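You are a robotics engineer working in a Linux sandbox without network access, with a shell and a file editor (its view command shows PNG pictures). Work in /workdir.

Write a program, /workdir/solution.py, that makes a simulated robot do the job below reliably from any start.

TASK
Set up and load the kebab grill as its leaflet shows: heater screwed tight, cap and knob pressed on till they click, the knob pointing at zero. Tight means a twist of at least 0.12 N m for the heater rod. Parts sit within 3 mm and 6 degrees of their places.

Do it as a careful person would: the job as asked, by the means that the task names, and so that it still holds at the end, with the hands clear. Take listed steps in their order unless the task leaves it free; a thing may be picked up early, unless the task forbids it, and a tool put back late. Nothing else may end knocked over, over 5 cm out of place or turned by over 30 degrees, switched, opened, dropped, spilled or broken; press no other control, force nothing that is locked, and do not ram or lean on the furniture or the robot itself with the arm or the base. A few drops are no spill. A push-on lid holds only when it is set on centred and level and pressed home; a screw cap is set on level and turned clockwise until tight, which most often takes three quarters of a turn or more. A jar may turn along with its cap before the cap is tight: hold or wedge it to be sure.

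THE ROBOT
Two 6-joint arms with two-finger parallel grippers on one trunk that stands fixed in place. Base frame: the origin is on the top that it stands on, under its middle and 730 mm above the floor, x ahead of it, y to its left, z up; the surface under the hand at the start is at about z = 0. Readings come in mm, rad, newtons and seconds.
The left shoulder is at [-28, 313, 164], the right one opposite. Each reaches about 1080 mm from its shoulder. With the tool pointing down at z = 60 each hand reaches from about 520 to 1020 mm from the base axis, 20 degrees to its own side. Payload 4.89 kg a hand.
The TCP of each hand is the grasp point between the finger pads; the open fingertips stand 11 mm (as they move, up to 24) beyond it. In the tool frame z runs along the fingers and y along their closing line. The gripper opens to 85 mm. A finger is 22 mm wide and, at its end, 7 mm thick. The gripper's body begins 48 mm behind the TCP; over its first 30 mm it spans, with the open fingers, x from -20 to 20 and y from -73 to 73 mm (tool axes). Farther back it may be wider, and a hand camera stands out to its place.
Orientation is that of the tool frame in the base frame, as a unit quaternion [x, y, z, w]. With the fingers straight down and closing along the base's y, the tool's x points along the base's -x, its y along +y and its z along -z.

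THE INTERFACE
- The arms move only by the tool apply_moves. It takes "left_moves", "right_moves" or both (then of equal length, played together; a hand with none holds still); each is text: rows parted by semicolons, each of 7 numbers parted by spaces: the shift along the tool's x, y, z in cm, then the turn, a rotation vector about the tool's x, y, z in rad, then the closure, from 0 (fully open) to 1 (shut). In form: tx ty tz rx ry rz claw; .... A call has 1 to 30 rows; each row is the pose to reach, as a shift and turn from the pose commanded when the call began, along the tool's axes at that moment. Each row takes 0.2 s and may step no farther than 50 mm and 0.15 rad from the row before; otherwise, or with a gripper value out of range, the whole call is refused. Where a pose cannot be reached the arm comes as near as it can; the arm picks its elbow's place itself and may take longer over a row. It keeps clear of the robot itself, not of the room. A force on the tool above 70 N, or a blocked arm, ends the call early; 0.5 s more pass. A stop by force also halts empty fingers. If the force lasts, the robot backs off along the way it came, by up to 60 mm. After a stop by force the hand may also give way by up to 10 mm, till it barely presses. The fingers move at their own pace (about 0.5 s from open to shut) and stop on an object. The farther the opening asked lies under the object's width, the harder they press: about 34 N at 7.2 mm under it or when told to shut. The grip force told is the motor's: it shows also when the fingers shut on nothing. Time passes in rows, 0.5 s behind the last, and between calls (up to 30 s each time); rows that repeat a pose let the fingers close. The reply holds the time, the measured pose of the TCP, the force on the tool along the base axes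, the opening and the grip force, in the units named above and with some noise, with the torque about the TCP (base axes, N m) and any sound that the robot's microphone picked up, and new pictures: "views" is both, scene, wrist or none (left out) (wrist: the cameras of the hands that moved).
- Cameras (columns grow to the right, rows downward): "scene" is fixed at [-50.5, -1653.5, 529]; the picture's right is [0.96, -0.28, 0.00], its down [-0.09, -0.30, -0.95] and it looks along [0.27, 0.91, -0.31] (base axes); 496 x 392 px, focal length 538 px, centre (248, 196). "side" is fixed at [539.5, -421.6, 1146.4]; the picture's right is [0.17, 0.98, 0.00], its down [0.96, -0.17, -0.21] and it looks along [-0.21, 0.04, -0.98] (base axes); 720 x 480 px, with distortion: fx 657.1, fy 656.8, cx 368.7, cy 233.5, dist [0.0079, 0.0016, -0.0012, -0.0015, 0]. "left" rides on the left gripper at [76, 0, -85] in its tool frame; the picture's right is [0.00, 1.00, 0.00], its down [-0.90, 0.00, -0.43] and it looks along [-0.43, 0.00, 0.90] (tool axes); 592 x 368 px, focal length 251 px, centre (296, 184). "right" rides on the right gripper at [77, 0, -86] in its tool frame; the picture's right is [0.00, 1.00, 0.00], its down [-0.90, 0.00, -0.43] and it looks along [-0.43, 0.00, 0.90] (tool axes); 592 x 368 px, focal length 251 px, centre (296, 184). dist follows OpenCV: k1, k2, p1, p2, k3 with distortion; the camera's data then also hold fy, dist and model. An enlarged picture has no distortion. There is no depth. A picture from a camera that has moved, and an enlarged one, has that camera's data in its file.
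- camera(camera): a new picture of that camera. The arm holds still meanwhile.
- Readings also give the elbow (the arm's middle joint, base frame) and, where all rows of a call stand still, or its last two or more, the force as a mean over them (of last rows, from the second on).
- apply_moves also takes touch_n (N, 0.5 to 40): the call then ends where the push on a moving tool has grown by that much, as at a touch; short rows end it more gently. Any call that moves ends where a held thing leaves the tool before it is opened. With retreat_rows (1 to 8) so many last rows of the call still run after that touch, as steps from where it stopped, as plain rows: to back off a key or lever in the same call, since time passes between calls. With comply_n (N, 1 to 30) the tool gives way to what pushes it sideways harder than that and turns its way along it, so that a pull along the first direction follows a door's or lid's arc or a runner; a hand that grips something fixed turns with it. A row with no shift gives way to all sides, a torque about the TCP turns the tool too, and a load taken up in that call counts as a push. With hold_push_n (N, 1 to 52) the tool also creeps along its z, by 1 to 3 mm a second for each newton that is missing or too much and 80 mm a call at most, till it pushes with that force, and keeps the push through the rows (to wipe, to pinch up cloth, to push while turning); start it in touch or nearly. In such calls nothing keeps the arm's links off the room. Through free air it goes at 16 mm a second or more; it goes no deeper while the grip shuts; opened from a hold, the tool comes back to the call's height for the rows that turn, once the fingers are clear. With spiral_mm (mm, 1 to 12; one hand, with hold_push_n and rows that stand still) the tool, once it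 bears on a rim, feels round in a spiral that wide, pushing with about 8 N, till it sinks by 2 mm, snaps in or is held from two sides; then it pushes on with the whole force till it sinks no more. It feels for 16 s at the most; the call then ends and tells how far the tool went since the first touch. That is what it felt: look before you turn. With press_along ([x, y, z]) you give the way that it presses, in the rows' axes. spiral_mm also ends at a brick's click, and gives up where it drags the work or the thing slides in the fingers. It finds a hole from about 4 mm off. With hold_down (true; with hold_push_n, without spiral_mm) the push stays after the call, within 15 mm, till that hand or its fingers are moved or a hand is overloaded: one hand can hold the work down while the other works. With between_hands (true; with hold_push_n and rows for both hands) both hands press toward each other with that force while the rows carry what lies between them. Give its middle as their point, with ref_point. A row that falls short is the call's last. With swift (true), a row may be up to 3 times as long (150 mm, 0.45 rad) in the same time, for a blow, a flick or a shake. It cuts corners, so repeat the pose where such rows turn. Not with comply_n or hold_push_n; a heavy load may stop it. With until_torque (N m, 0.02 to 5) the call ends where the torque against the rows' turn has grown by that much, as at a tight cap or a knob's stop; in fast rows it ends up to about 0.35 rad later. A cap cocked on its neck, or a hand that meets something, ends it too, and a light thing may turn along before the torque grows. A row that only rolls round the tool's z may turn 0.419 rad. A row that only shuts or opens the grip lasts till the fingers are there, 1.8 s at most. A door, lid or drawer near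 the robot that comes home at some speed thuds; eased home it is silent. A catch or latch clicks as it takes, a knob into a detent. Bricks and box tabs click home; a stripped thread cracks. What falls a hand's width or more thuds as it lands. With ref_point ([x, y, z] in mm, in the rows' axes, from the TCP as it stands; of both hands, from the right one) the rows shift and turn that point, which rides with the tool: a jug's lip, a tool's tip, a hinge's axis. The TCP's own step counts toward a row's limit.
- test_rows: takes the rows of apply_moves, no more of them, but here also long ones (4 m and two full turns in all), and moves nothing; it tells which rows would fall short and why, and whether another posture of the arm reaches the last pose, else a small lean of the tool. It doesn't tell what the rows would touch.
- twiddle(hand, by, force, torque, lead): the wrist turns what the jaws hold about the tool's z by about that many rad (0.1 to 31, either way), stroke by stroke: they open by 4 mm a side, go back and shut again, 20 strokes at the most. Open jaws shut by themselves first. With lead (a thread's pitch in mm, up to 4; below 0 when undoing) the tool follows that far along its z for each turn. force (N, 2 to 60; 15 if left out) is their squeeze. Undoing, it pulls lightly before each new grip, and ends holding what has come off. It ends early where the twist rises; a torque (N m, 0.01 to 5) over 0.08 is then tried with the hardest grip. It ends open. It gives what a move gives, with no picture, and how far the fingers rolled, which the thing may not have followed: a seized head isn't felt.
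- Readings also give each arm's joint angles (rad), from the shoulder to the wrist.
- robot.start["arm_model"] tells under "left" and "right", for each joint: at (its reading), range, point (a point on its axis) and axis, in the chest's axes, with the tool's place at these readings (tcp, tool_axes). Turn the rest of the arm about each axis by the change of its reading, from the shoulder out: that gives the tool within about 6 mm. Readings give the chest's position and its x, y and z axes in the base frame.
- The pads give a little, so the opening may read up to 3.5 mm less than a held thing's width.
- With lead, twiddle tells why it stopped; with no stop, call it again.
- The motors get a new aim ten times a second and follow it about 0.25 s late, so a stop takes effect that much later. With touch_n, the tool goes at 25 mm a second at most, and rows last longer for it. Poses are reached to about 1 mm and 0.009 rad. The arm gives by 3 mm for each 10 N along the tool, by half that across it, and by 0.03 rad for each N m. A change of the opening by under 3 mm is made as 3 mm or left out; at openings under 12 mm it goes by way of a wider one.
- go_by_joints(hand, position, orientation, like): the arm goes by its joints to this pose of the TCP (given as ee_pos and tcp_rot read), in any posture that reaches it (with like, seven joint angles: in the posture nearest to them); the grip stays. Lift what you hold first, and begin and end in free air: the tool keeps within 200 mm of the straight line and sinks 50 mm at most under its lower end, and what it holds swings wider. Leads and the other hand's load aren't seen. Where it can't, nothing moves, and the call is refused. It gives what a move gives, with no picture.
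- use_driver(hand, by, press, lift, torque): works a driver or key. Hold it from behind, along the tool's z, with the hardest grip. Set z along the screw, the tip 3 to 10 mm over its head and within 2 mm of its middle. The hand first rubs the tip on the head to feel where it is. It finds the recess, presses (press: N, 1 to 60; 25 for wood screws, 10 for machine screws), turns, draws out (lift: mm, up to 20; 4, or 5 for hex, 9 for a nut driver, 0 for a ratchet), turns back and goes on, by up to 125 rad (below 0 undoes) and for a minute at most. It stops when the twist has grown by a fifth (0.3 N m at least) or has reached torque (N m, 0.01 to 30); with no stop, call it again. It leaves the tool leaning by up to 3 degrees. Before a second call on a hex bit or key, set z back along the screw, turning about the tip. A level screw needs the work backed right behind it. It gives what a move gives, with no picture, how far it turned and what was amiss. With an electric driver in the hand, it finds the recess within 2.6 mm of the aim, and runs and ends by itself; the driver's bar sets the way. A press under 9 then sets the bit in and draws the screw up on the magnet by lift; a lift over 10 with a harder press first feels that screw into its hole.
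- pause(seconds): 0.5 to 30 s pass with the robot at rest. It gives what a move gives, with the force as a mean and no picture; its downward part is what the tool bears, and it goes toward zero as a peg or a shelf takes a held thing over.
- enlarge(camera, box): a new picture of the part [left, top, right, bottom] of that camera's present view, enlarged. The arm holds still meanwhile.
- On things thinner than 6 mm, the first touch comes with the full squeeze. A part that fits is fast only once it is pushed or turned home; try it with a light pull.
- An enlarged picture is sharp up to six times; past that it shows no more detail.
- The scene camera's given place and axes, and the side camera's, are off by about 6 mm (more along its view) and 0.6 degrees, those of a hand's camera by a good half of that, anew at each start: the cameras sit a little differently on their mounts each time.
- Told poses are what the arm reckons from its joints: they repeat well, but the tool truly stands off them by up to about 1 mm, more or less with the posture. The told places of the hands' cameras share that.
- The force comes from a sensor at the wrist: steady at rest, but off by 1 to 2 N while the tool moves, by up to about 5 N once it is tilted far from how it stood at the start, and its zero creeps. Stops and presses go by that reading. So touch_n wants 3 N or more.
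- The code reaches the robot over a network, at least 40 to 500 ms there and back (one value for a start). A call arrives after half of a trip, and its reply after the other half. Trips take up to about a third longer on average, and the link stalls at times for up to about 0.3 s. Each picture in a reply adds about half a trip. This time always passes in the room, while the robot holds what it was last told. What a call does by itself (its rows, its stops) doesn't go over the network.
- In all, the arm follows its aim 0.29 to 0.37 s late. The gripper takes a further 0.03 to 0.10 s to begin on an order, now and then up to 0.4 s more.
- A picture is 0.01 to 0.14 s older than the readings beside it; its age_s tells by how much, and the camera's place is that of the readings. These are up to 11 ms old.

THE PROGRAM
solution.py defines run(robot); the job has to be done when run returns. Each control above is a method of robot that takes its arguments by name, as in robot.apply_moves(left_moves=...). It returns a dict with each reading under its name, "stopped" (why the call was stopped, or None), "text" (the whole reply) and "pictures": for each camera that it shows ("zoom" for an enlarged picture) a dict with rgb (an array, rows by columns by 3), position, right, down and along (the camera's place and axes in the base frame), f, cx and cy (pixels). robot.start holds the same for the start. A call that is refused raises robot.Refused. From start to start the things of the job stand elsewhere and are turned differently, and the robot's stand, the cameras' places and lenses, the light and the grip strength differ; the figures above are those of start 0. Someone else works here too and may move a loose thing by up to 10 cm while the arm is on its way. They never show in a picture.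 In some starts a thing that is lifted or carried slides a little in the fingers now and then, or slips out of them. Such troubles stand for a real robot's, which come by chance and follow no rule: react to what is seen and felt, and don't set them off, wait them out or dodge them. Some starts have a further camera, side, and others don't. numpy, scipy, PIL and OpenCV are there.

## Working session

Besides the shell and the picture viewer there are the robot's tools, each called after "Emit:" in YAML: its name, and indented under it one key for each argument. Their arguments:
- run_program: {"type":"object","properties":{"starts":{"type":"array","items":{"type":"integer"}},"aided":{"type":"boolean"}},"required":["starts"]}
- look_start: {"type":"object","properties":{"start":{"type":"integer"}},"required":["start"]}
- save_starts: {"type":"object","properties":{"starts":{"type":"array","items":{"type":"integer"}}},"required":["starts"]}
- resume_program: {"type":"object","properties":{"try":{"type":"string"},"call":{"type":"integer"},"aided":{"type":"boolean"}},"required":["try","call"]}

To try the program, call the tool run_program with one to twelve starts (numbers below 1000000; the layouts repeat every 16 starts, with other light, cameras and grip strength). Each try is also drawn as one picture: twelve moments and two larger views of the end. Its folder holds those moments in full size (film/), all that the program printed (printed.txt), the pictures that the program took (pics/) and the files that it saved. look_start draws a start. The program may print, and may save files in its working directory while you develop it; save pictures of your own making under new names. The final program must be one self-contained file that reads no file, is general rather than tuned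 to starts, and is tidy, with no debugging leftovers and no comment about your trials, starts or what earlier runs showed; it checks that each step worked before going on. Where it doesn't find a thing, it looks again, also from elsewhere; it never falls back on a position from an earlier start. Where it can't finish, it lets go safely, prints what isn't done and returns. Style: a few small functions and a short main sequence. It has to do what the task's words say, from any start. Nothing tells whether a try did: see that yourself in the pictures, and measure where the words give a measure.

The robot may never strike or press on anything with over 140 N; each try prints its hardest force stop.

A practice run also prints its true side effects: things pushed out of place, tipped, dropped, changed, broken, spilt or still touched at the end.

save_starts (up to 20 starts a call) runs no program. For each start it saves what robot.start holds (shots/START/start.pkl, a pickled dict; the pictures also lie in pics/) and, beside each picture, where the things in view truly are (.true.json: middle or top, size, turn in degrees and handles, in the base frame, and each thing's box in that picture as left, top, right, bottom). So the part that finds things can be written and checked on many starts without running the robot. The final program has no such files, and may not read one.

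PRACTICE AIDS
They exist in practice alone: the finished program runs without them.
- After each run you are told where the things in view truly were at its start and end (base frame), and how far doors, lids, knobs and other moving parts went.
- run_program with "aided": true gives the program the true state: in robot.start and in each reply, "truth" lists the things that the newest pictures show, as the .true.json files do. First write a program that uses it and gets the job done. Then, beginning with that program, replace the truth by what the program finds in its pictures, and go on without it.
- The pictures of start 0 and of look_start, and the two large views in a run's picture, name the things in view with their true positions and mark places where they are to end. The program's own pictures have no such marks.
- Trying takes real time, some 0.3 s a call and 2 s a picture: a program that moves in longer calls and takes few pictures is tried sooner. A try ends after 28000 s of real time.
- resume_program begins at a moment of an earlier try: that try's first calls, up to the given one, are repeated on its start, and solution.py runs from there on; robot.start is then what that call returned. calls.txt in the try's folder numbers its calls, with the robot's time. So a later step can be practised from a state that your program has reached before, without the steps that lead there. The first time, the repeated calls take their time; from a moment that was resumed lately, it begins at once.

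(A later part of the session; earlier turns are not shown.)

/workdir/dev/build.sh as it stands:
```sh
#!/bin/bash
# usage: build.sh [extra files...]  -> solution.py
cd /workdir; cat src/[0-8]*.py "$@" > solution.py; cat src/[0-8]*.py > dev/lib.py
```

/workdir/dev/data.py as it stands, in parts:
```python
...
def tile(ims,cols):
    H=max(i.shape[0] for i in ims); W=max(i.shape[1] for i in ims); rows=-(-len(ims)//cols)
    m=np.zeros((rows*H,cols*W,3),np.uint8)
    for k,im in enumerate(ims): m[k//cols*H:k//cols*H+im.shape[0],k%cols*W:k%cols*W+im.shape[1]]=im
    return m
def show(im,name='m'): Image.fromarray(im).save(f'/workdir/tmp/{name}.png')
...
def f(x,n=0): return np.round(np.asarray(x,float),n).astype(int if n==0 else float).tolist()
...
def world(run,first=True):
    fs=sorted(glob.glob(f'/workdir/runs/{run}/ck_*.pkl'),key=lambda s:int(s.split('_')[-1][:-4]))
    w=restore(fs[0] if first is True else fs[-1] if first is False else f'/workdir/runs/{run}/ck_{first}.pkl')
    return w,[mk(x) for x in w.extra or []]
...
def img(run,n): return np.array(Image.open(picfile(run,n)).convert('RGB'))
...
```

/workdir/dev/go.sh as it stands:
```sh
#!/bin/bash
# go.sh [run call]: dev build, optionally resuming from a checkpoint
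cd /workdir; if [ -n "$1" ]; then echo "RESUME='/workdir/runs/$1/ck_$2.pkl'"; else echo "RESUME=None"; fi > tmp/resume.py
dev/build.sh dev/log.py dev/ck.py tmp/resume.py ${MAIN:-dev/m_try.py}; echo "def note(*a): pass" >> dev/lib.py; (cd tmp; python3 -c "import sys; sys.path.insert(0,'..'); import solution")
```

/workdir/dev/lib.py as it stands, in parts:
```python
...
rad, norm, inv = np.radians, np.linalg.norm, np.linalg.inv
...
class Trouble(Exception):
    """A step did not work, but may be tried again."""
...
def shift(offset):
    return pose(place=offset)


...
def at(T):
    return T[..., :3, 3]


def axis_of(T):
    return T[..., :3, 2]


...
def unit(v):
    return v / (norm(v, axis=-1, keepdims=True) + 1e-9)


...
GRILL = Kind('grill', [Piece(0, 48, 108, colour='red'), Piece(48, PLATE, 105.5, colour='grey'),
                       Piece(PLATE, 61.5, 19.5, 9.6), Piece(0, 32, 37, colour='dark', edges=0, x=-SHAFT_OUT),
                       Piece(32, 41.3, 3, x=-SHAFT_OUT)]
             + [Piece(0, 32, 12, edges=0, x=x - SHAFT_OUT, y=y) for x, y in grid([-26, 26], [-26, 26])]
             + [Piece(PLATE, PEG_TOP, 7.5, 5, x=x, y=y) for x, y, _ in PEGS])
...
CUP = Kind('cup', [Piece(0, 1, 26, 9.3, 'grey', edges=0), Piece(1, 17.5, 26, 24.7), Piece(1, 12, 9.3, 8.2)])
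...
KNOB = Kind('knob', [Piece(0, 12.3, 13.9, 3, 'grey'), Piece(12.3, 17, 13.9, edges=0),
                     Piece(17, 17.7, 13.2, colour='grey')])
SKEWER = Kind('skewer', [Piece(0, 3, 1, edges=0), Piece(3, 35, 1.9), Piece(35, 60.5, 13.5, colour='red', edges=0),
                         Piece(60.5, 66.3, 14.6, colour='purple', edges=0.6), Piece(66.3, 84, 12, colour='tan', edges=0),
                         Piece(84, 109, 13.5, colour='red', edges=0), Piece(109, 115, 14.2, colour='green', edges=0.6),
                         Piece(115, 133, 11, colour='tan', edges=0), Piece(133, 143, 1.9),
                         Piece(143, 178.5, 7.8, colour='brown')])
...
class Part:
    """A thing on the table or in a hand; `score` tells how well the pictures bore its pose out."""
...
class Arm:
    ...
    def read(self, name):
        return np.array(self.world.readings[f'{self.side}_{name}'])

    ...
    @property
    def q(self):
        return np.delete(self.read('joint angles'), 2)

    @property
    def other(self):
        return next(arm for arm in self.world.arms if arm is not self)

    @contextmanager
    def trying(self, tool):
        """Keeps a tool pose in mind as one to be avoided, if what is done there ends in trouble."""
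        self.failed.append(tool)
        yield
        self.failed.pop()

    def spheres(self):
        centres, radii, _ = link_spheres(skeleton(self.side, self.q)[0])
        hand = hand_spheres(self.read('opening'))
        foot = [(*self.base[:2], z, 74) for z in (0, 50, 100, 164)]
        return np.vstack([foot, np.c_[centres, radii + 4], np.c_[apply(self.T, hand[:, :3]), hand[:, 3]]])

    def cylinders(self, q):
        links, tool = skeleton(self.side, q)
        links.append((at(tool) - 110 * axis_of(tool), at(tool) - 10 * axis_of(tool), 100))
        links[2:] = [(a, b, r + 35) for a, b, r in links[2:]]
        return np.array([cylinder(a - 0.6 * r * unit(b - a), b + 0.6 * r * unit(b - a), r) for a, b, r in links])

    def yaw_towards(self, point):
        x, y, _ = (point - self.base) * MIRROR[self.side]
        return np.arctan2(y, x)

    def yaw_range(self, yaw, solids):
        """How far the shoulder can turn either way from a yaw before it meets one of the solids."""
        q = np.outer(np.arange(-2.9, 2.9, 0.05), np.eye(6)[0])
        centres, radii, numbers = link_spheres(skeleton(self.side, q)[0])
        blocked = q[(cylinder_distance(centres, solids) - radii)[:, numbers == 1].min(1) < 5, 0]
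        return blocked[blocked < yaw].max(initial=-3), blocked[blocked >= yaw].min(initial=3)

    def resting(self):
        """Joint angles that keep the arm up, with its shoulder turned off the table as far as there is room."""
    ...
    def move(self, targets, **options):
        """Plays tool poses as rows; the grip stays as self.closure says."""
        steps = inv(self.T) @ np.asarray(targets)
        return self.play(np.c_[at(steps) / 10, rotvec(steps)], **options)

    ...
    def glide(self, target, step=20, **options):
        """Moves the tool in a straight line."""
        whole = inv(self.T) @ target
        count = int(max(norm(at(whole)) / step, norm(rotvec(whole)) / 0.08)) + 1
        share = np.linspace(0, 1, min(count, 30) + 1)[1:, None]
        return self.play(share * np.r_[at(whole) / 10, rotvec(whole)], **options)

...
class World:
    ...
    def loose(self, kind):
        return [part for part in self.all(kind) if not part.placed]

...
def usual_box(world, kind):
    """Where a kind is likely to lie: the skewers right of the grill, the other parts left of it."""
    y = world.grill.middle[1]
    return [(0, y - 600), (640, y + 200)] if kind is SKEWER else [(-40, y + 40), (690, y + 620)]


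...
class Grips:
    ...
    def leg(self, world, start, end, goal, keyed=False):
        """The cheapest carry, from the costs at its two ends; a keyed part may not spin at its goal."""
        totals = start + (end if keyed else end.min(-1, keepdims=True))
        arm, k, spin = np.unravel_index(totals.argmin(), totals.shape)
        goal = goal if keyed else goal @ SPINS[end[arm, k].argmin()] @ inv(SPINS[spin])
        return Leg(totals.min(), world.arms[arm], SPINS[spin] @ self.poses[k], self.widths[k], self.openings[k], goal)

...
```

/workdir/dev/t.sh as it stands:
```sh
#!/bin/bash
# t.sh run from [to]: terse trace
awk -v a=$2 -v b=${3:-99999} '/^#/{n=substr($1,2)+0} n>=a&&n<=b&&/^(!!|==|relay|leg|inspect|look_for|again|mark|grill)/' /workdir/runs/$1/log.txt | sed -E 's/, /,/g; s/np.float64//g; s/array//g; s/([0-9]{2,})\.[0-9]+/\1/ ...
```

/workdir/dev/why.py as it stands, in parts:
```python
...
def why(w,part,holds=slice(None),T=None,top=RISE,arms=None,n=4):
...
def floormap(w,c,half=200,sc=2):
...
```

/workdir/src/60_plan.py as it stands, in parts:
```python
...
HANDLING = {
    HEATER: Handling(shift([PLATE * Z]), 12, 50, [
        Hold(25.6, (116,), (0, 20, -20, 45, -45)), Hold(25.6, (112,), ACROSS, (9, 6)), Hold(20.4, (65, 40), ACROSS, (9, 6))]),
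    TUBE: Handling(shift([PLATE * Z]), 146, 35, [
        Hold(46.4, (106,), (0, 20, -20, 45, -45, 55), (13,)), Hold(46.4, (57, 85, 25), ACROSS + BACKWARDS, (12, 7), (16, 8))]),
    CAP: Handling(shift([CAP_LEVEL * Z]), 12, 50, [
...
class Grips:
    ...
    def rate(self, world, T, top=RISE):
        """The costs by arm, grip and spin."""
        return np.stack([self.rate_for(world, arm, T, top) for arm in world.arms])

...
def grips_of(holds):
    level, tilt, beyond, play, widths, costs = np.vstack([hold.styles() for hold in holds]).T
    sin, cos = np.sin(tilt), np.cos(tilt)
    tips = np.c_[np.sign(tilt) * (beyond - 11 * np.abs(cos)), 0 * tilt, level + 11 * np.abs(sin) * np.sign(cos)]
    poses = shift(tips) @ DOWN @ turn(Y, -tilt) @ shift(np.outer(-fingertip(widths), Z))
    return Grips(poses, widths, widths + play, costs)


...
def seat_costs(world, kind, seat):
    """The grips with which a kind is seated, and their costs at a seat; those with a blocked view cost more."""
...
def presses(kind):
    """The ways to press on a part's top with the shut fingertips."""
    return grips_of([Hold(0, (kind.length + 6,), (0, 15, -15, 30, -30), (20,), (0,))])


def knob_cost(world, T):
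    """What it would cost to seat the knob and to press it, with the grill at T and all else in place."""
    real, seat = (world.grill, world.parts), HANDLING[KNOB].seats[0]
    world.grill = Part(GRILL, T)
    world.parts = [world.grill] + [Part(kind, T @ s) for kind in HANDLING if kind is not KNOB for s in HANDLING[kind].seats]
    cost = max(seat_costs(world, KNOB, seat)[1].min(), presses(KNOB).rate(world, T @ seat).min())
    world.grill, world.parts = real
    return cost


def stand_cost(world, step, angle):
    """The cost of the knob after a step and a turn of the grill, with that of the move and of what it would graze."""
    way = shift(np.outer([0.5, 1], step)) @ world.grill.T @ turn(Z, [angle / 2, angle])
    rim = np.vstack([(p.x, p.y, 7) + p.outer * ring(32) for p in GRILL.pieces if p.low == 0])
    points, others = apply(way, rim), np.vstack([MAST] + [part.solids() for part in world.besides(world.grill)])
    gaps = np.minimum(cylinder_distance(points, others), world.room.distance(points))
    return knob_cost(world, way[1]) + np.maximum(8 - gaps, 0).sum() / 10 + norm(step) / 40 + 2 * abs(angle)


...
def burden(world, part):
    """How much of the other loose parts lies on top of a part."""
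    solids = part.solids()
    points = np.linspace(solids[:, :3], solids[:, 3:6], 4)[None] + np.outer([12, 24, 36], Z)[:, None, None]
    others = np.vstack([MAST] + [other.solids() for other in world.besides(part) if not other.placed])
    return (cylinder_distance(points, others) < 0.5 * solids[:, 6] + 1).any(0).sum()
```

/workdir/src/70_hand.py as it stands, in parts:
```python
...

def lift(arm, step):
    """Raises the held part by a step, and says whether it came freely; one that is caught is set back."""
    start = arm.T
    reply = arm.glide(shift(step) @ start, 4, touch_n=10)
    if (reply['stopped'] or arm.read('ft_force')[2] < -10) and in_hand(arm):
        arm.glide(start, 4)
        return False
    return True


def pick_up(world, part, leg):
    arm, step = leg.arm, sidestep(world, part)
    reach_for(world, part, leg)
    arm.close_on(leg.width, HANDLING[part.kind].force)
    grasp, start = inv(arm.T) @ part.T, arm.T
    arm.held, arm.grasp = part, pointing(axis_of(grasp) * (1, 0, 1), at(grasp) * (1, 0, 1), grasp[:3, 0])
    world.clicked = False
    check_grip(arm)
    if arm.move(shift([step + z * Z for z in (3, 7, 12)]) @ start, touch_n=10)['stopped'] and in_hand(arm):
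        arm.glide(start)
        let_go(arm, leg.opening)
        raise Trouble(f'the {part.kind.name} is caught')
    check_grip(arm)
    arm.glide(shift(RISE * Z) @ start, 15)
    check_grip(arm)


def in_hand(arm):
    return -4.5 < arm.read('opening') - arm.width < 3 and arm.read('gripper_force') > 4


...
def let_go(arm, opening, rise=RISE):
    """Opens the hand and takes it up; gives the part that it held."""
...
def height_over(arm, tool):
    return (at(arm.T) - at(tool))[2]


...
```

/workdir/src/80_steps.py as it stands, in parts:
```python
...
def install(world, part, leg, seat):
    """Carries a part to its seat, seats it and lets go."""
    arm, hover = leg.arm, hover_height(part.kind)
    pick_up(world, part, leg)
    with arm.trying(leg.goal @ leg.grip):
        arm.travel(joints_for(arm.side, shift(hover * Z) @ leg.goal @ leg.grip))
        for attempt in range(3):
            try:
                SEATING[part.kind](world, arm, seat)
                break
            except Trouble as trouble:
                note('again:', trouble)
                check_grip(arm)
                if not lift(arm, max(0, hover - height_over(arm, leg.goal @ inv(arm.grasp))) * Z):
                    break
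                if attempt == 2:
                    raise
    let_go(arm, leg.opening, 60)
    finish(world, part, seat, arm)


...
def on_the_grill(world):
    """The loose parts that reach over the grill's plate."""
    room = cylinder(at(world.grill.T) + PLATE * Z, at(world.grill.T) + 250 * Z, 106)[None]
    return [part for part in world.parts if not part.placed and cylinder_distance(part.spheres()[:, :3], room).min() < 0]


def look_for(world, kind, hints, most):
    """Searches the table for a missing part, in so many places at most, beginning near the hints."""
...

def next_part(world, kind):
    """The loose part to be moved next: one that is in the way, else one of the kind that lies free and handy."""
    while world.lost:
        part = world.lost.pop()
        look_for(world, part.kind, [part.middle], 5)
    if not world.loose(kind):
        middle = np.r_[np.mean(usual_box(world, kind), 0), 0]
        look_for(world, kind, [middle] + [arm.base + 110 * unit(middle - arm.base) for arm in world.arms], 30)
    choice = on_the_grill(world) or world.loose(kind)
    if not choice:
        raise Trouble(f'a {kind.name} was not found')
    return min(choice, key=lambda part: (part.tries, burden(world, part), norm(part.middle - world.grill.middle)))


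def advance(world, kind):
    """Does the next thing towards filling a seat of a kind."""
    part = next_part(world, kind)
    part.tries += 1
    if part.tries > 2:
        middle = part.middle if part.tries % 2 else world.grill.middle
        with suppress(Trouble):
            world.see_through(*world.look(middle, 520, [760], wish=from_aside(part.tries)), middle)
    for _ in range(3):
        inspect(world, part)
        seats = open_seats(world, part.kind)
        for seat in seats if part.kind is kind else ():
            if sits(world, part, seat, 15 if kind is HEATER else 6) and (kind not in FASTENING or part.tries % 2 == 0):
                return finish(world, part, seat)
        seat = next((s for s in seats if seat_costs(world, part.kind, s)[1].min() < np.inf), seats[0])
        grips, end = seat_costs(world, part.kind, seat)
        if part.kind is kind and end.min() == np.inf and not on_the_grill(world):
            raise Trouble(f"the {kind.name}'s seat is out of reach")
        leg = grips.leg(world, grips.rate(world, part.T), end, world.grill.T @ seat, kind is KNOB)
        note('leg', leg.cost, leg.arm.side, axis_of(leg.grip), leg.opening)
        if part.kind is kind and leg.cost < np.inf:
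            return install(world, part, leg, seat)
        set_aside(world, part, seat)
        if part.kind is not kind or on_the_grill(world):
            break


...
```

```bash
cd /workdir; cat src/10_base.py; grep -h -E "F=\[" runs/043_start24/log.txt runs/043_start29/log.txt runs/043_start30/log.txt | grep -E "touch_n': 10" | sed -E 's/.*(F=\[[^]]*\]).*/\1/' | tr '\n' ' ' | cut -c1-1500
```

```text
"""Sets up and loads the kebab grill: heater, glass tube, cap, drip cups, skewers, knob.

Lengths are in mm, angles in rad, and a pose is a 4 x 4 matrix (or a stack of them) in the base frame.
"""
from contextlib import contextmanager, suppress
from dataclasses import dataclass, replace
from functools import lru_cache
from itertools import product

import cv2
import numpy as np
from scipy import ndimage
from scipy.optimize import least_squares
from scipy.spatial.transform import Rotation

cv2.setNumThreads(1)
X, Y, Z = np.eye(3)
rad, norm, inv = np.radians, np.linalg.norm, np.linalg.inv
rng = np.random.default_rng(0)


class Trouble(Exception):
    """A step did not work, but may be tried again."""


# ---------------------------------------------------------------- geometry

def pose(axes=np.eye(3), place=(0, 0, 0)):
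    axes, place = np.asarray(axes, float), np.asarray(place, float)
    T = np.zeros(np.broadcast_shapes(axes.shape[:-2], place.shape[:-1]) + (4, 4))
    T[..., :3, :3], T[..., :3, 3], T[..., 3, 3] = axes, place, 1
    return T


def shift(offset):
    return pose(place=offset)


def turn(axis, angle=1.0):
    vector = np.asarray(angle, float)[..., None] * axis
    return pose(Rotation.from_rotvec(vector.reshape(-1, 3)).as_matrix().reshape(vector.shape + (3,)))


def at(T):
    return T[..., :3, 3]


def axis_of(T):
    return T[..., :3, 2]


def apply(T, points):
    return points @ np.swapaxes(T[..., :3, :3], -1, -2) + T[..., None, :3, 3]


def dot(a, b):
    return (a * b).sum(-1)


def unit(v):
    return v / (norm(v, axis=-1, keepdims=True) + 1e-9)


def pointing(axis, place=(0, 0, 0), towards=(0.0007, 0.0011, 1)):
    """The pose whose z is the given axis and whose x is nearest to `towards`."""
    z = unit(np.asarray(axis, float))
    y = unit(np.cross(z, towards))
    return pose(np.stack([np.cross(y, z), y, z], -1), place)


def rotvec(T):
    return Rotation.from_matrix(T[..., :3, :3]).as_rotvec()


def grid(*ranges):
    return np.stack(np.meshgrid(*ranges, indexing='ij'), -1).reshape(-1, len(ranges))


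def circle(n):
    return np.arange(n) * 2 * np.pi / n


def ring(n):
    """Level unit vectors all round."""
    return np.c_[np.cos(circle(n)), np.sin(circle(n)), np.zeros(n)]


def cylinder(start, end, radius):
    return np.r_[start, end, radius]


def cylinder_distance(points, cylinders):
    """Distance from each point to the nearest of the solid cylinders."""
    start, end, radius = cylinders[:, :3], cylinders[:, 3:6], cylinders[:, 6]
    middle, axis, half = (start + end) / 2, unit(end - start), norm(end - start, axis=1) / 2
    along = points @ axis.T - dot(middle, axis)
    squared = dot(points, points)[..., None] - 2 * points @ middle.T + dot(middle, middle) - along ** 2
    a, r = np.abs(along) - half, np.sqrt(np.maximum(squared, 0)) - radius
    return np.where((a > 0) & (r > 0), np.sqrt(a * a + r * r), np.maximum(a, r)).min(-1)


# ---------------------------------------------------------------- the robot's body

MIRROR = {'right': np.array([1, 1, 1]), 'left': np.array([1, -1, 1])}
SHOULDER = np.array([60, -420, 164.0])
UPPER, FORE, SIDEWAYS, WRIST, TOOL = 425, 392, 134, 100, 242
LIMITS = np.array([[-2.9, 2.9], [-1.6, 1.9], [0.25, 2.8], [-1.1, 4.7], [0.2, 2.9], [-2.9, 2.9]])
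MAST = np.array([cylinder((12, 0, 0), (12, 0, 100), 48), cylinder((75, 0, 105), (-85, 0, 105), 32),
                 cylinder((14, 0, 110), (-180, 0, 860), 22), cylinder((-170, -130, 860), (-170, 130, 860), 90)])
FEET = np.array([cylinder(SHOULDER * m * (1, 1, 0), SHOULDER * m - 76 * Z, 102) for m in MIRROR.values()])
CAMERA = pose([[0, -0.903, -0.43], [1, 0, 0], [0, -0.43, 0.903]], (77, 0, -86))
DOWN = turn(Y, np.pi)


def skeleton(side, q):
    """The arm's links as (start, end, radius), from the foot to the flange, and the tool's pose."""
    yaw, lean, bend, pitch, tilt, roll = np.moveaxis(np.asarray(q, float)[..., None], -2, 0)
    ahead = np.cos(yaw) * X + np.sin(yaw) * Y
    side_way = np.cross(Z, ahead)

    def leaning(angle):
        return np.sin(angle) * ahead + np.cos(angle) * Z

    base = SHOULDER + 0 * ahead
    elbow = base + UPPER * leaning(lean)
    wrist = elbow + FORE * leaning(lean + bend)
    link = leaning(lean + bend - pitch + np.pi / 2)
    z = side_way * np.cos(tilt) - leaning(lean + bend - pitch) * np.sin(tilt)
    x = -link * np.cos(roll) - np.cross(z, link) * np.sin(roll)
    knee = wrist + SIDEWAYS * side_way
    head = knee + WRIST * link
    links = [(base - 164 * Z, base + 10 * Z, 70), (base + 50 * side_way, base + 150 * side_way, 66),
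             (base + 138 * side_way, elbow + 138 * side_way, 54), (elbow + 150 * side_way, elbow + 10 * side_way, 68),
             (elbow + 7 * side_way, wrist + 7 * side_way, 48), (wrist - 20 * side_way, knee, 48),
             (knee - 22 * link, head, 48), (head - 22 * z, head + 85 * z, 46)]
    m = MIRROR[side]
    tool = pose(np.stack([x * m, np.cross(z * m, x * m), z * m], -1), (head + TOOL * z) * m)
    return [(a * m, b * m, r) for a, b, r in links], tool


def joints_for(side, T):
    """Joint angles that put the tool at these poses, in the arm's usual posture; NaN where there are none."""
    m = MIRROR[side]
    x, z = T[..., :3, 0] * m, axis_of(T) * m
    head = at(T) * m - TOOL * z - SHOULDER
    with np.errstate(invalid='ignore', divide='ignore'):
        yaw = np.arctan2(head[..., 1], head[..., 0]) - np.arcsin(SIDEWAYS / np.hypot(head[..., 0], head[..., 1]))
        ahead = np.cos(yaw)[..., None] * X + np.sin(yaw)[..., None] * Y
        link = unit(np.cross(z, np.cross(Z, ahead)))
        out, up = dot(head - WRIST * link, ahead), dot(head - WRIST * link, Z)
        bend = np.arccos((out ** 2 + up ** 2 - UPPER ** 2 - FORE ** 2) / (2 * UPPER * FORE))
        lean = np.arctan2(out, up) - np.arctan2(FORE * np.sin(bend), UPPER + FORE * np.cos(bend))
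        q = np.stack([yaw, lean, bend, lean + bend - np.arctan2(-link[..., 2], dot(link, ahead)),
                      np.arccos(dot(z, np.cross(Z, ahead))), np.arctan2(-dot(x, np.cross(z, link)), -dot(x, link))], -1)
    q = (q - LIMITS.mean(1) + np.pi) % (2 * np.pi) - np.pi + LIMITS.mean(1)
    return np.where(((q >= LIMITS[:, 0]) & (q <= LIMITS[:, 1])).all(-1, keepdims=True), q, np.nan)


def fingertip(opening):
    """How far the fingertips stand beyond the TCP."""
    return 24 - 13 * (np.minimum(opening, 85) / 85) ** 2.5


def hand_spheres(opening):
    """Spheres (x, y, z, radius) that cover the gripper and its camera, in the tool's frame."""
    y, tip = opening / 2, fingertip(opening)
    outer = np.array([0, 53 + 11 * opening / 85, -62 - 24 * opening / 85, 16])
    finger = [(x, y + 3.3, tip - z, 3.5) for x in (-7.5, 0, 7.5) for z in (3.5, 11, 19, 28)]
    finger += [(x, y + 8, tip - z, 5.5) for x in (-3, 3) for z in (11, 20, 29)]
    finger += [(x, y + out, tip - z, 12) for x in (-6, 6) for out, z in ((10, 43), (22, 50))]
    finger += [outer, (outer + (0, y + 22, tip - 50, 20)) / 2, (0, 15 + y / 3, -62, 21), (0, 27, -85, 21)]
    body = [(0, 0, -122, 44), (-44, 0, -94, 22), (-44, 0, -110, 22), (81, 0, -100, 24), (55, 0, -118, 12)]
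    return np.vstack([finger, np.multiply(finger, (1, -1, 1, 1)), body])


def link_spheres(links):
    """Spheres along the moving links: their centres, radii and link numbers."""
    spheres = [(a + (b - a) * t, r, k) for k, ((a, b, r), n) in enumerate(zip(links, (0, 3, 8, 3, 9, 4, 3, 4)))
               for t in np.linspace(0, 1, n)]
    centres, radii, numbers = zip(*spheres)
    return np.stack(centres, -2), np.array(radii, float), np.array(numbers)


def segment_distance(points, start, end):
    span = (end - start)[..., None, :]
    offset = points - start[..., None, :]
    return norm(offset - np.clip(dot(offset, span) / dot(span, span), 0, 1)[..., None] * span, axis=-1)
F=[-0.9, -0.5, -1.6] F=[1.1, 0.0, -1.3] F=[-0.3, 0.1, -0.5] F=[1.3, 0.1, -0.4] F=[-0.2, -0.3, 0.5] F=[0.5, -0.5, -1.1] F=[0.8, -1.2, -1.2] F=[0.1, 0.8, -0.2] F=[0.3, 0.1, -0.2] F=[-0.4, -1.3, -1.3] F=[-1.3, -0.5, -1.0] F=[0.9, -1.4, -0.4] F=[-1.7, 0.1, -2.2] F=[-0.3, -0.9, -1.0] F=[-0.2, -0.5, 0.1] F=[0.5, 0.1, -0.4] F=[-0.6, -1.4, 0.1] F=[0.5, -0.3, -1.7] F=[-0.7, -0.2, -0.9] F=[-0.7, 0.0, -1.2] F=[1.0, -0.1, -0.9] F=[-0.7, 0.5, -0.5] F=[1.1, 0.0, -0.8] F=[0.3, -0.1, -0.9] F=[1.2, 0.6, -1.6] F=[0.0, 0.4, -1.1] F=[-0.3, 0.8, -2.0] F=[-0.5, 0.8, -1.1] F=[-0.2, 0.4, -1.1] F=[1.9, -1.1, 0.0] F=[-0.7, 0.4, -0.9] F=[-0.9, -0.4, -1.2] F=[-0.2, 0.2, -1.0] F=[1.6, -0.4, -0.4] F=[-1.0, -0.6, -1.2] F=[0.1, 1.8, -0.4] F=[1.6, -1.5, -0.5] F=[0.0, -0.5, -0.4] F=[-0.2, 1.0, -1.2] F=[-4.8, 0.0, -2.2] F=[0.2, 0.2, -1.1] F=[0.6, 0.5, -0.7] F=[0.6, 1.4, 0.5] F=[-0.2, -0.1, -0.4] F=[0.2, 1.3, 0.1] F=[0.4, -0.6, -0.4] F=[-0.2, 0.3, -0.9] F=[0.6, 0.2, -0.6] F=[0.4, 2.4, 1.7] F=[0.9, 1.4, 0.3] F=[0.5, 2.4, 0.8] F=[2.8, -0.7, 1.3] F=[0.5, 0.6, -0.5] F=[1.4, 2.3, 1.5] F=[-1.1, -0.7, -0.4] F=[-0.4, 0.5, -0.9] F=[0.2, 0.7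, -1.0] F=[-0.5, 0.3, -0.9] F=[-0.3, 0.0, -1.5] F=[0.1, -0.3, -0.3] F=[-0.8, -0.8, -0.6] F=[0.0, 0.2, 0.2] F=[-0.3, -0.1, 0.2] F=[-0.2, -0.9, 0.3] F=[-0.2, -0.6, -0.1] F=[-0.4, -0.1, 0.8] F=[0.2, 0.6, -0.4] F=[-0.5, -0.6, 0.3] F=[-1.4, -0.9, -1.1] F=[-0.4, 0.6, 0.5] F=[0.1, -1.3, -0.7] F=[0.0, -0.5, 0.0] F=[0.0, 1.0, 0.6] F=[0.1, 1.0, -0.1] F=[-1.1, -2.6, 0.0] F=[-0.6, -2.3, -0.4] F=[
```

```bash
cd /workdir; python3 - <<'E'
p='src/70_hand.py'
s=open(p).read()
a=s.index('def lift(arm, step):'); b=s.index('def pick_up(')
s=s[:a]+'''def lift(arm, offsets):
    """Takes the held part up through these offsets, and says whether it came freely; if not, sets it back."""
    start = arm.T
    stopped = arm.move(shift(offsets) @ start, touch_n=10)['stopped']
    caught = (stopped or arm.read('ft_force')[2] < -10) and in_hand(arm)
    if caught:
        arm.glide(start)
    return not caught


'''+s[b:]
old='''    if arm.move(shift([step + z * Z for z in (3, 7, 12)]) @ start, touch_n=10)['stopped'] and in_hand(arm):
        arm.glide(start)
        let_go(arm, leg.opening)
'''
new='''    if not lift(arm, step + np.outer([3, 7, 12], Z)):
        let_go(arm, leg.opening)
'''
assert old in s
s=s.replace(old,new)
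open(p,'w').write(s)
p='src/80_steps.py'
s=open(p).read()
old='''                if not lift(arm, max(0, hover - height_over(arm, leg.goal @ inv(arm.grasp))) * Z):
                    break
'''
new='''                rise = max(0, hover - height_over(arm, leg.goal @ inv(arm.grasp)))
                if not lift(arm, np.linspace(0, rise * Z, 8)[1:]):
                    break
'''
assert old in s
s=s.replace(old,new)
open(p,'w').write(s)
E
dev/go.sh; W=3000 dev/t.sh 043_start24 850 1060
cat > dev/_a.py <<'E'
from why import *
w,_=world('043_start24',False)
for p in w.loose(SKEWER): print(f(at(p.T)),f(axis_of(p.T),2),p.score)
p=w.loose(SKEWER)[0]
print(f(at(w.grill.T)))
why(w,p,slice(None),n=8)
a=floormap(w,p.middle,200,2)
b=img('043_start24',1040)
show(tile([a,b],2))
E
cd dev; python3 _a.py
```

```text
== sk 2 850 2244;i sk [176,-846,41] [0.5,0.8,0] 0.4;INF;relay 21 right [-0.8,-0.2,-0.4] [100,-573,14] [1,0,0];i sk [100,-568,14] [1,0,0] 0.4;INF;relay 14 right [-0.8,-0.2,-0.4] [172,-499,14] [0.8,-0.5,0];i sk [170,-501,14] [0.8,-0.5,0] 0.4;leg 7.4 right [-0.6,0,-0.7] 23;== sk 1 931 2442;look_for sk [320,-625,0] [(([  24.,-784.,  14.]),([ 1.  ,0, 0]),(0.2))];i sk [21,-783,14] [1,0,0] 0.4;INF;!! 945 no way to move the sk;== sk 1 945 2464;grill 0.4 [-1.5,0.3,0] -0.7;i sk [23,-783,14] [1,-0.1,0] 0.5;INF;!! 955 no way to move the sk;== sk 1 955 2484;grill 0.4 [-1.3,0.4,0] -0.3;i sk [22,-783,14] [1,0,0] 0.4;INF;!! 970 no way to move the sk;== sk 1 970 2506;grill 0.4 [-1.6,0,0] -0.5;i sk [22,-783,14] [1,0,0] 0.4;INF;!! 986 no way to move the sk;== sk 1 986 2531;grill 0.4 [-1.3,0.1,0] -0.4;i sk [22,-784,14] [1,0,0] 0.4;INF;!! 1002 no way to move the sk;== sk 1 1002 2555;grill 0.4 [-1.4,0.5,0] -0.4;i sk [21,-783,14] [1,0,0] 0.4;INF;!! 1018 no way to move the sk;== sk 1 1018 2578;grill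 0.4 [-1.6,0.4,0] -0.4;i sk [22,-784,14] [0.9,-0.1,0] 0.4;INF;!! 1034 no way to move the sk;== sk 1 1034 2601;grill 0.4 [-2,0.4,0] -0.5;i sk [22,-783,14] [1,0,0] 0.4;INF;!! 1050 no way to move the sk;== sk 1 1050 2624;

[22, -784, 15] [1.0, -0.09, 0.0] 0.4358971973313495
[329, -426, 0]
left down 1100 ik 0 yaw 0 [-3.0, 3.0]
right down 1100 ik 980 yaw 20 [-1.15, 3.0]
    -3.9 [-0.83, 0.07, -0.56] [145, 34, 10, 7, 16] {'self': (-1.8, 89), 'floor': (-3.9, 78)}
    -5.5 [-0.83, 0.07, -0.56] [145, 34, 12, 7, 16] {'self': (-1.8, 89), 'floor': (-5.5, 34)}
    -5.6 [-0.78, -0.1, -0.62] [145, 40, 10, 7, 16] {'self': (-5.6, 89)}
    -6.1 [-0.83, 0.07, -0.56] [145, 34, 10, 14, 16] {'self': (-1.9, 89), 'floor': (-6.1, 74)}
    -6.1 [-0.83, 0.07, -0.56] [145, 34, 12, 14, 16] {'self': (-1.9, 89), 'floor': (-6.1, 74)}
    -6.9 [-0.78, -0.1, -0.62] [145, 40, 12, 7, 16] {'self': (-5.6, 89), 'floor': (-6.9, 54)}
    -7.2 [-0.78, -0.1, -0.62] [145, 40, 10, 14, 16] {'self': (-5.6, 89), 'floor': (-7.2, 51)}
    -8.1 [-0.78, -0.1, -0.62] [145, 40, 12, 14, 16] {'self': (-5.7, 89), 'floor': (-8.1, 54)}
```

View /workdir/tmp/m.png

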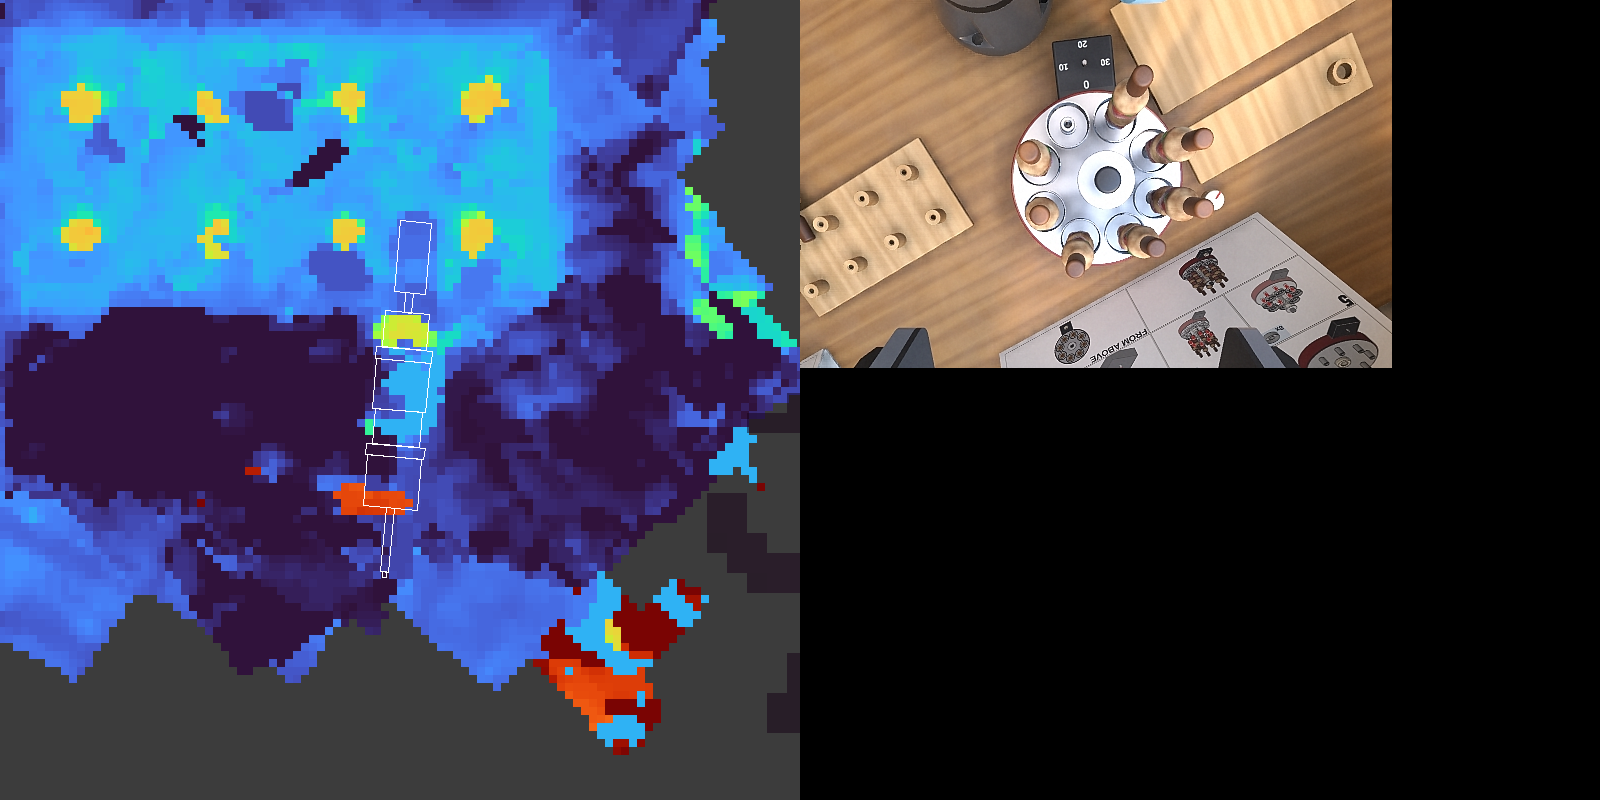

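```bash
cd /workdir; python3 - <<'E'
p='src/60_plan.py'
s=open(p).read()
a=s.index('def knob_cost(world, T):'); b=s.index('def stand_cost(')
s=s[:a]+'''@contextmanager
def loaded(world, T, last):
    """Lets the world hold nothing but the grill, at T, with all parts up to those of a kind on their seats."""
    real, kinds = (world.grill, world.parts), list(HANDLING)[:list(HANDLING).index(last) + 1]
    world.grill = Part(GRILL, T)
    world.parts = [world.grill] + [Part(kind, T @ seat) for kind in kinds for seat in HANDLING[kind].seats]
    yield
    world.grill, world.parts = real


def knob_cost(world, T):
    """What it would cost to seat the knob and to press it, with the grill at T and all else in place."""
    seat = HANDLING[KNOB].seats[0]
    with loaded(world, T, SKEWER):
        return max(seat_costs(world, KNOB, seat)[1].min(), presses(KNOB).rate(world, T @ seat).min())


def can_wait(world, part):
    """Whether a part will still be easy to get at when the others of its kind are on the grill."""
    with loaded(world, world.grill.T, part.kind):
        return grips_of(HANDLING[part.kind].holds).rate(world, part.T).min() < 8


'''+s[b:]
open(p,'w').write(s)
p='src/80_steps.py'
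s=open(p).read()
a=s.index('def next_part('); b=s.index('def advance(')
s=s[:a]+'''def next_part(world, kind):
    """The loose part to be moved next: one that is in the way, else one of the kind that lies free and cannot wait."""
    while world.lost:
        part = world.lost.pop()
        look_for(world, part.kind, [part.middle], 5)
    if len(world.loose(kind)) < 4:
        middle = np.r_[np.mean(usual_box(world, kind), 0), 0]
        feet = [arm.base + 110 * unit(middle - arm.base) for arm in world.arms]
        look_for(world, kind, [middle] + feet, 7 if world.loose(kind) else 30)
    choice = on_the_grill(world) or world.loose(kind)
    if not choice:
        raise Trouble(f'a {kind.name} was not found')
    return min(choice, key=lambda part: (
        part.tries, burden(world, part), can_wait(world, part), norm(part.middle - world.grill.middle)))


'''+s[b:]
open(p,'w').write(s)
E
dev/go.sh
cat > dev/_a.py <<'E'
from why import *
for run in ['043_start24','043_start29','043_start30','043_start23','043_start28','043_start31']:
    w,_=world(run,True)
    print(run,f(at(w.grill.T)))
    t=time.time()
    for kind in (CUP,SKEWER):
        r=[]
        for p in w.loose(kind):
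            with loaded(w,w.grill.T,kind): c=grips_of(HANDLING[kind].holds).rate(w,p.T).min()
            r.append((f(p.middle[:2]),int(p.upright),round(float(c),1)))
        print('  ',kind.name,str(r).replace(' ',''),round(time.time()-t,1))
E
cd dev; python3 _a.py
```

```text
043_start24 [325, -445, 0]
   cup [([367,36],1,0.4),([262,-204],1,0.2),([277,-282],1,0.2),([262,-78],1,0.6),([179,-185],1,0.3),([187,-62],1,0.7),([102,-241],1,0.4),([45,-130],1,0.8)] 2.7
   skewer [([104,-536],0,8.7),([122,-677],0,inf),([227,-772],0,3.5),([388,-619],0,4.0),([351,-771],0,5.4),([321,-673],0,2.8),([317,-608],0,3.1)] 4.8
043_start29 [389, -391, 0]
   cup [([430,61],1,0.3),([274,-67],1,0.5),([291,-152],1,0.2),([101,7],1,1.0),([312,-224],1,0.2),([105,-82],1,0.7),([166,-322],1,0.4),([65,-257],1,0.5)] 2.4
   skewer [([174,-462],0,2.0),([196,-645],0,1.4),([384,-604],0,3.0),([435,-576],0,1.0),([302,-622],0,0.9),([410,-706],0,2.0),([374,-812],0,1.6),([245,-833],0,1.4)] 7.5
043_start30 [386, -14, 0]
   cup [([294,420],1,0.8),([314,245],1,0.6),([315,315],1,0.5),([312,175],1,0.6),([241,284],1,0.8),([238,176],1,0.7),([126,183],1,1.0),([96,297],1,1.5)] 2.3
   skewer [([325,-159],0,2.1),([382,-352],0,0.4),([176,32],0,2.9),([235,-198],0,1.0),([321,-469],0,1.9),([253,-359],0,4.1),([173,-195],0,1.7),([436,-374],0,2.4)] 10.2
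043_start23 [380, -499, 0]
   cup [([459,-44],1,0.9),([332,-99],1,1.0),([316,-198],1,0.6),([332,-22],1,8.0),([527,-137],1,0.5),([331,-341],1,0.8),([235,-326],1,0.9),([210,-139],1,0.8)] 1.6
   skewer [([223,-780],0,0.9),([174,-753],0,2.3),([165,-906],0,1.4),([428,-726],0,0.4),([359,-726],0,1.7),([205,-611],0,4.7),([363,-829],0,0.8),([214,-611],0,1.6)] 7.2
043_start28 [375, 5, 0]
   cup [([471,472],1,1.1),([266,371],1,0.4),([312,175],1,0.8),([156,281],1,0.4),([236,246],1,0.3),([619,307],1,0.5),([74,103],1,0.8),([47,257],1,0.6)] 1.5
   skewer [([171,-181],0,1.1),([381,-269],0,1.0),([162,-260],0,1.8),([98,-241],0,1.1),([351,-434],0,1.8),([353,-161],0,0.8),([467,-84],0,4.1),([391,-206],0,2.2)] 7.3
043_start31 [334, -296, 0]
   cup [([514,-24],1,0.3),([269,-110],1,0.2),([251,22],1,0.3),([421,181],1,0.3),([235,90],1,0.4),([80,-186],1,0.5),([129,15],1,1.0),([83,127],1,1.4)] 2.2
   skewer [([344,-523],0,1.5),([431,-557],0,1.4),([375,-742],0,3.0),([315,-735],0,7.8),([405,-638],0,3.0),([406,-591],0,2.0),([410,-511],0,1.3),([166,-661],0,inf)] 4.6
```

```bash
cd /workdir; dev/go.sh && tail -30 solution.py; cat dev/m_try.py
```

```text
    for a,(m,c,*s) in zip(w.arms,d['armstate']): a.mount,a.closure,a.strength=m,c,(s or [50])[0]
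    w.searches=d.get('searches',0); w.clicked=d.get('clicked',False)
    for k in('parts','mirages','lost'): setattr(w,k,[Part(**{**p,'kind':KINDS[p['kind']]}) if isinstance(p,dict) else Part(KINDS[p[0]],*p[1:]) for p in d.get(k,[])])
    w.grill=w.parts[0]
    if 'sill' not in d: w.fence_in()
    if robot: w.readings.update(robot.start)
    w.map_room(); return w
RESUME=None

import time,os,traceback
_run,_note,_survey,_T0=run,note,survey,time.time()
def note(*a):
    if a and isinstance(a[-1],World):
        w=a[-1]; dump(w,f'ck_{w.robot.n}.pkl',getattr(w,'_views',None)); w._views=None; a=a[:-1]+(w.robot.n,round(time.time()-_T0))
    _note(*a)
def survey(w):
    if RESUME:
        w.__dict__.update(restore(RESUME,w.robot).__dict__)
        for a in w.arms: a.world=w
    else:
        views=_survey(w)
        for v in views: v.cache={}
        w._views=[v.__dict__ for v in views]
def run(robot):
    r=Logged(robot)
    if RESUME: r.start={**r.start,'pictures':{}}
    try: _run(r)
    except Exception: note(traceback.format_exc()); print(traceback.format_exc()[-300:])
    print(r.n,sum(l.startswith('!!') for l in open('log.txt')))
PATIENCE=7

import time,os,traceback
_run,_note,_survey,_T0=run,note,survey,time.time()
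def note(*a):
    if a and isinstance(a[-1],World):
        w=a[-1]; dump(w,f'ck_{w.robot.n}.pkl',getattr(w,'_views',None)); w._views=None; a=a[:-1]+(w.robot.n,round(time.time()-_T0))
    _note(*a)
def survey(w):
    if RESUME:
        w.__dict__.update(restore(RESUME,w.robot).__dict__)
        for a in w.arms: a.world=w
    else:
        views=_survey(w)
        for v in views: v.cache={}
        w._views=[v.__dict__ for v in views]
def run(robot):
    r=Logged(robot)
    if RESUME: r.start={**r.start,'pictures':{}}
    try: _run(r)
    except Exception: note(traceback.format_exc()); print(traceback.format_exc()[-300:])
    print(r.n,sum(l.startswith('!!') for l in open('log.txt')))
PATIENCE=7
```

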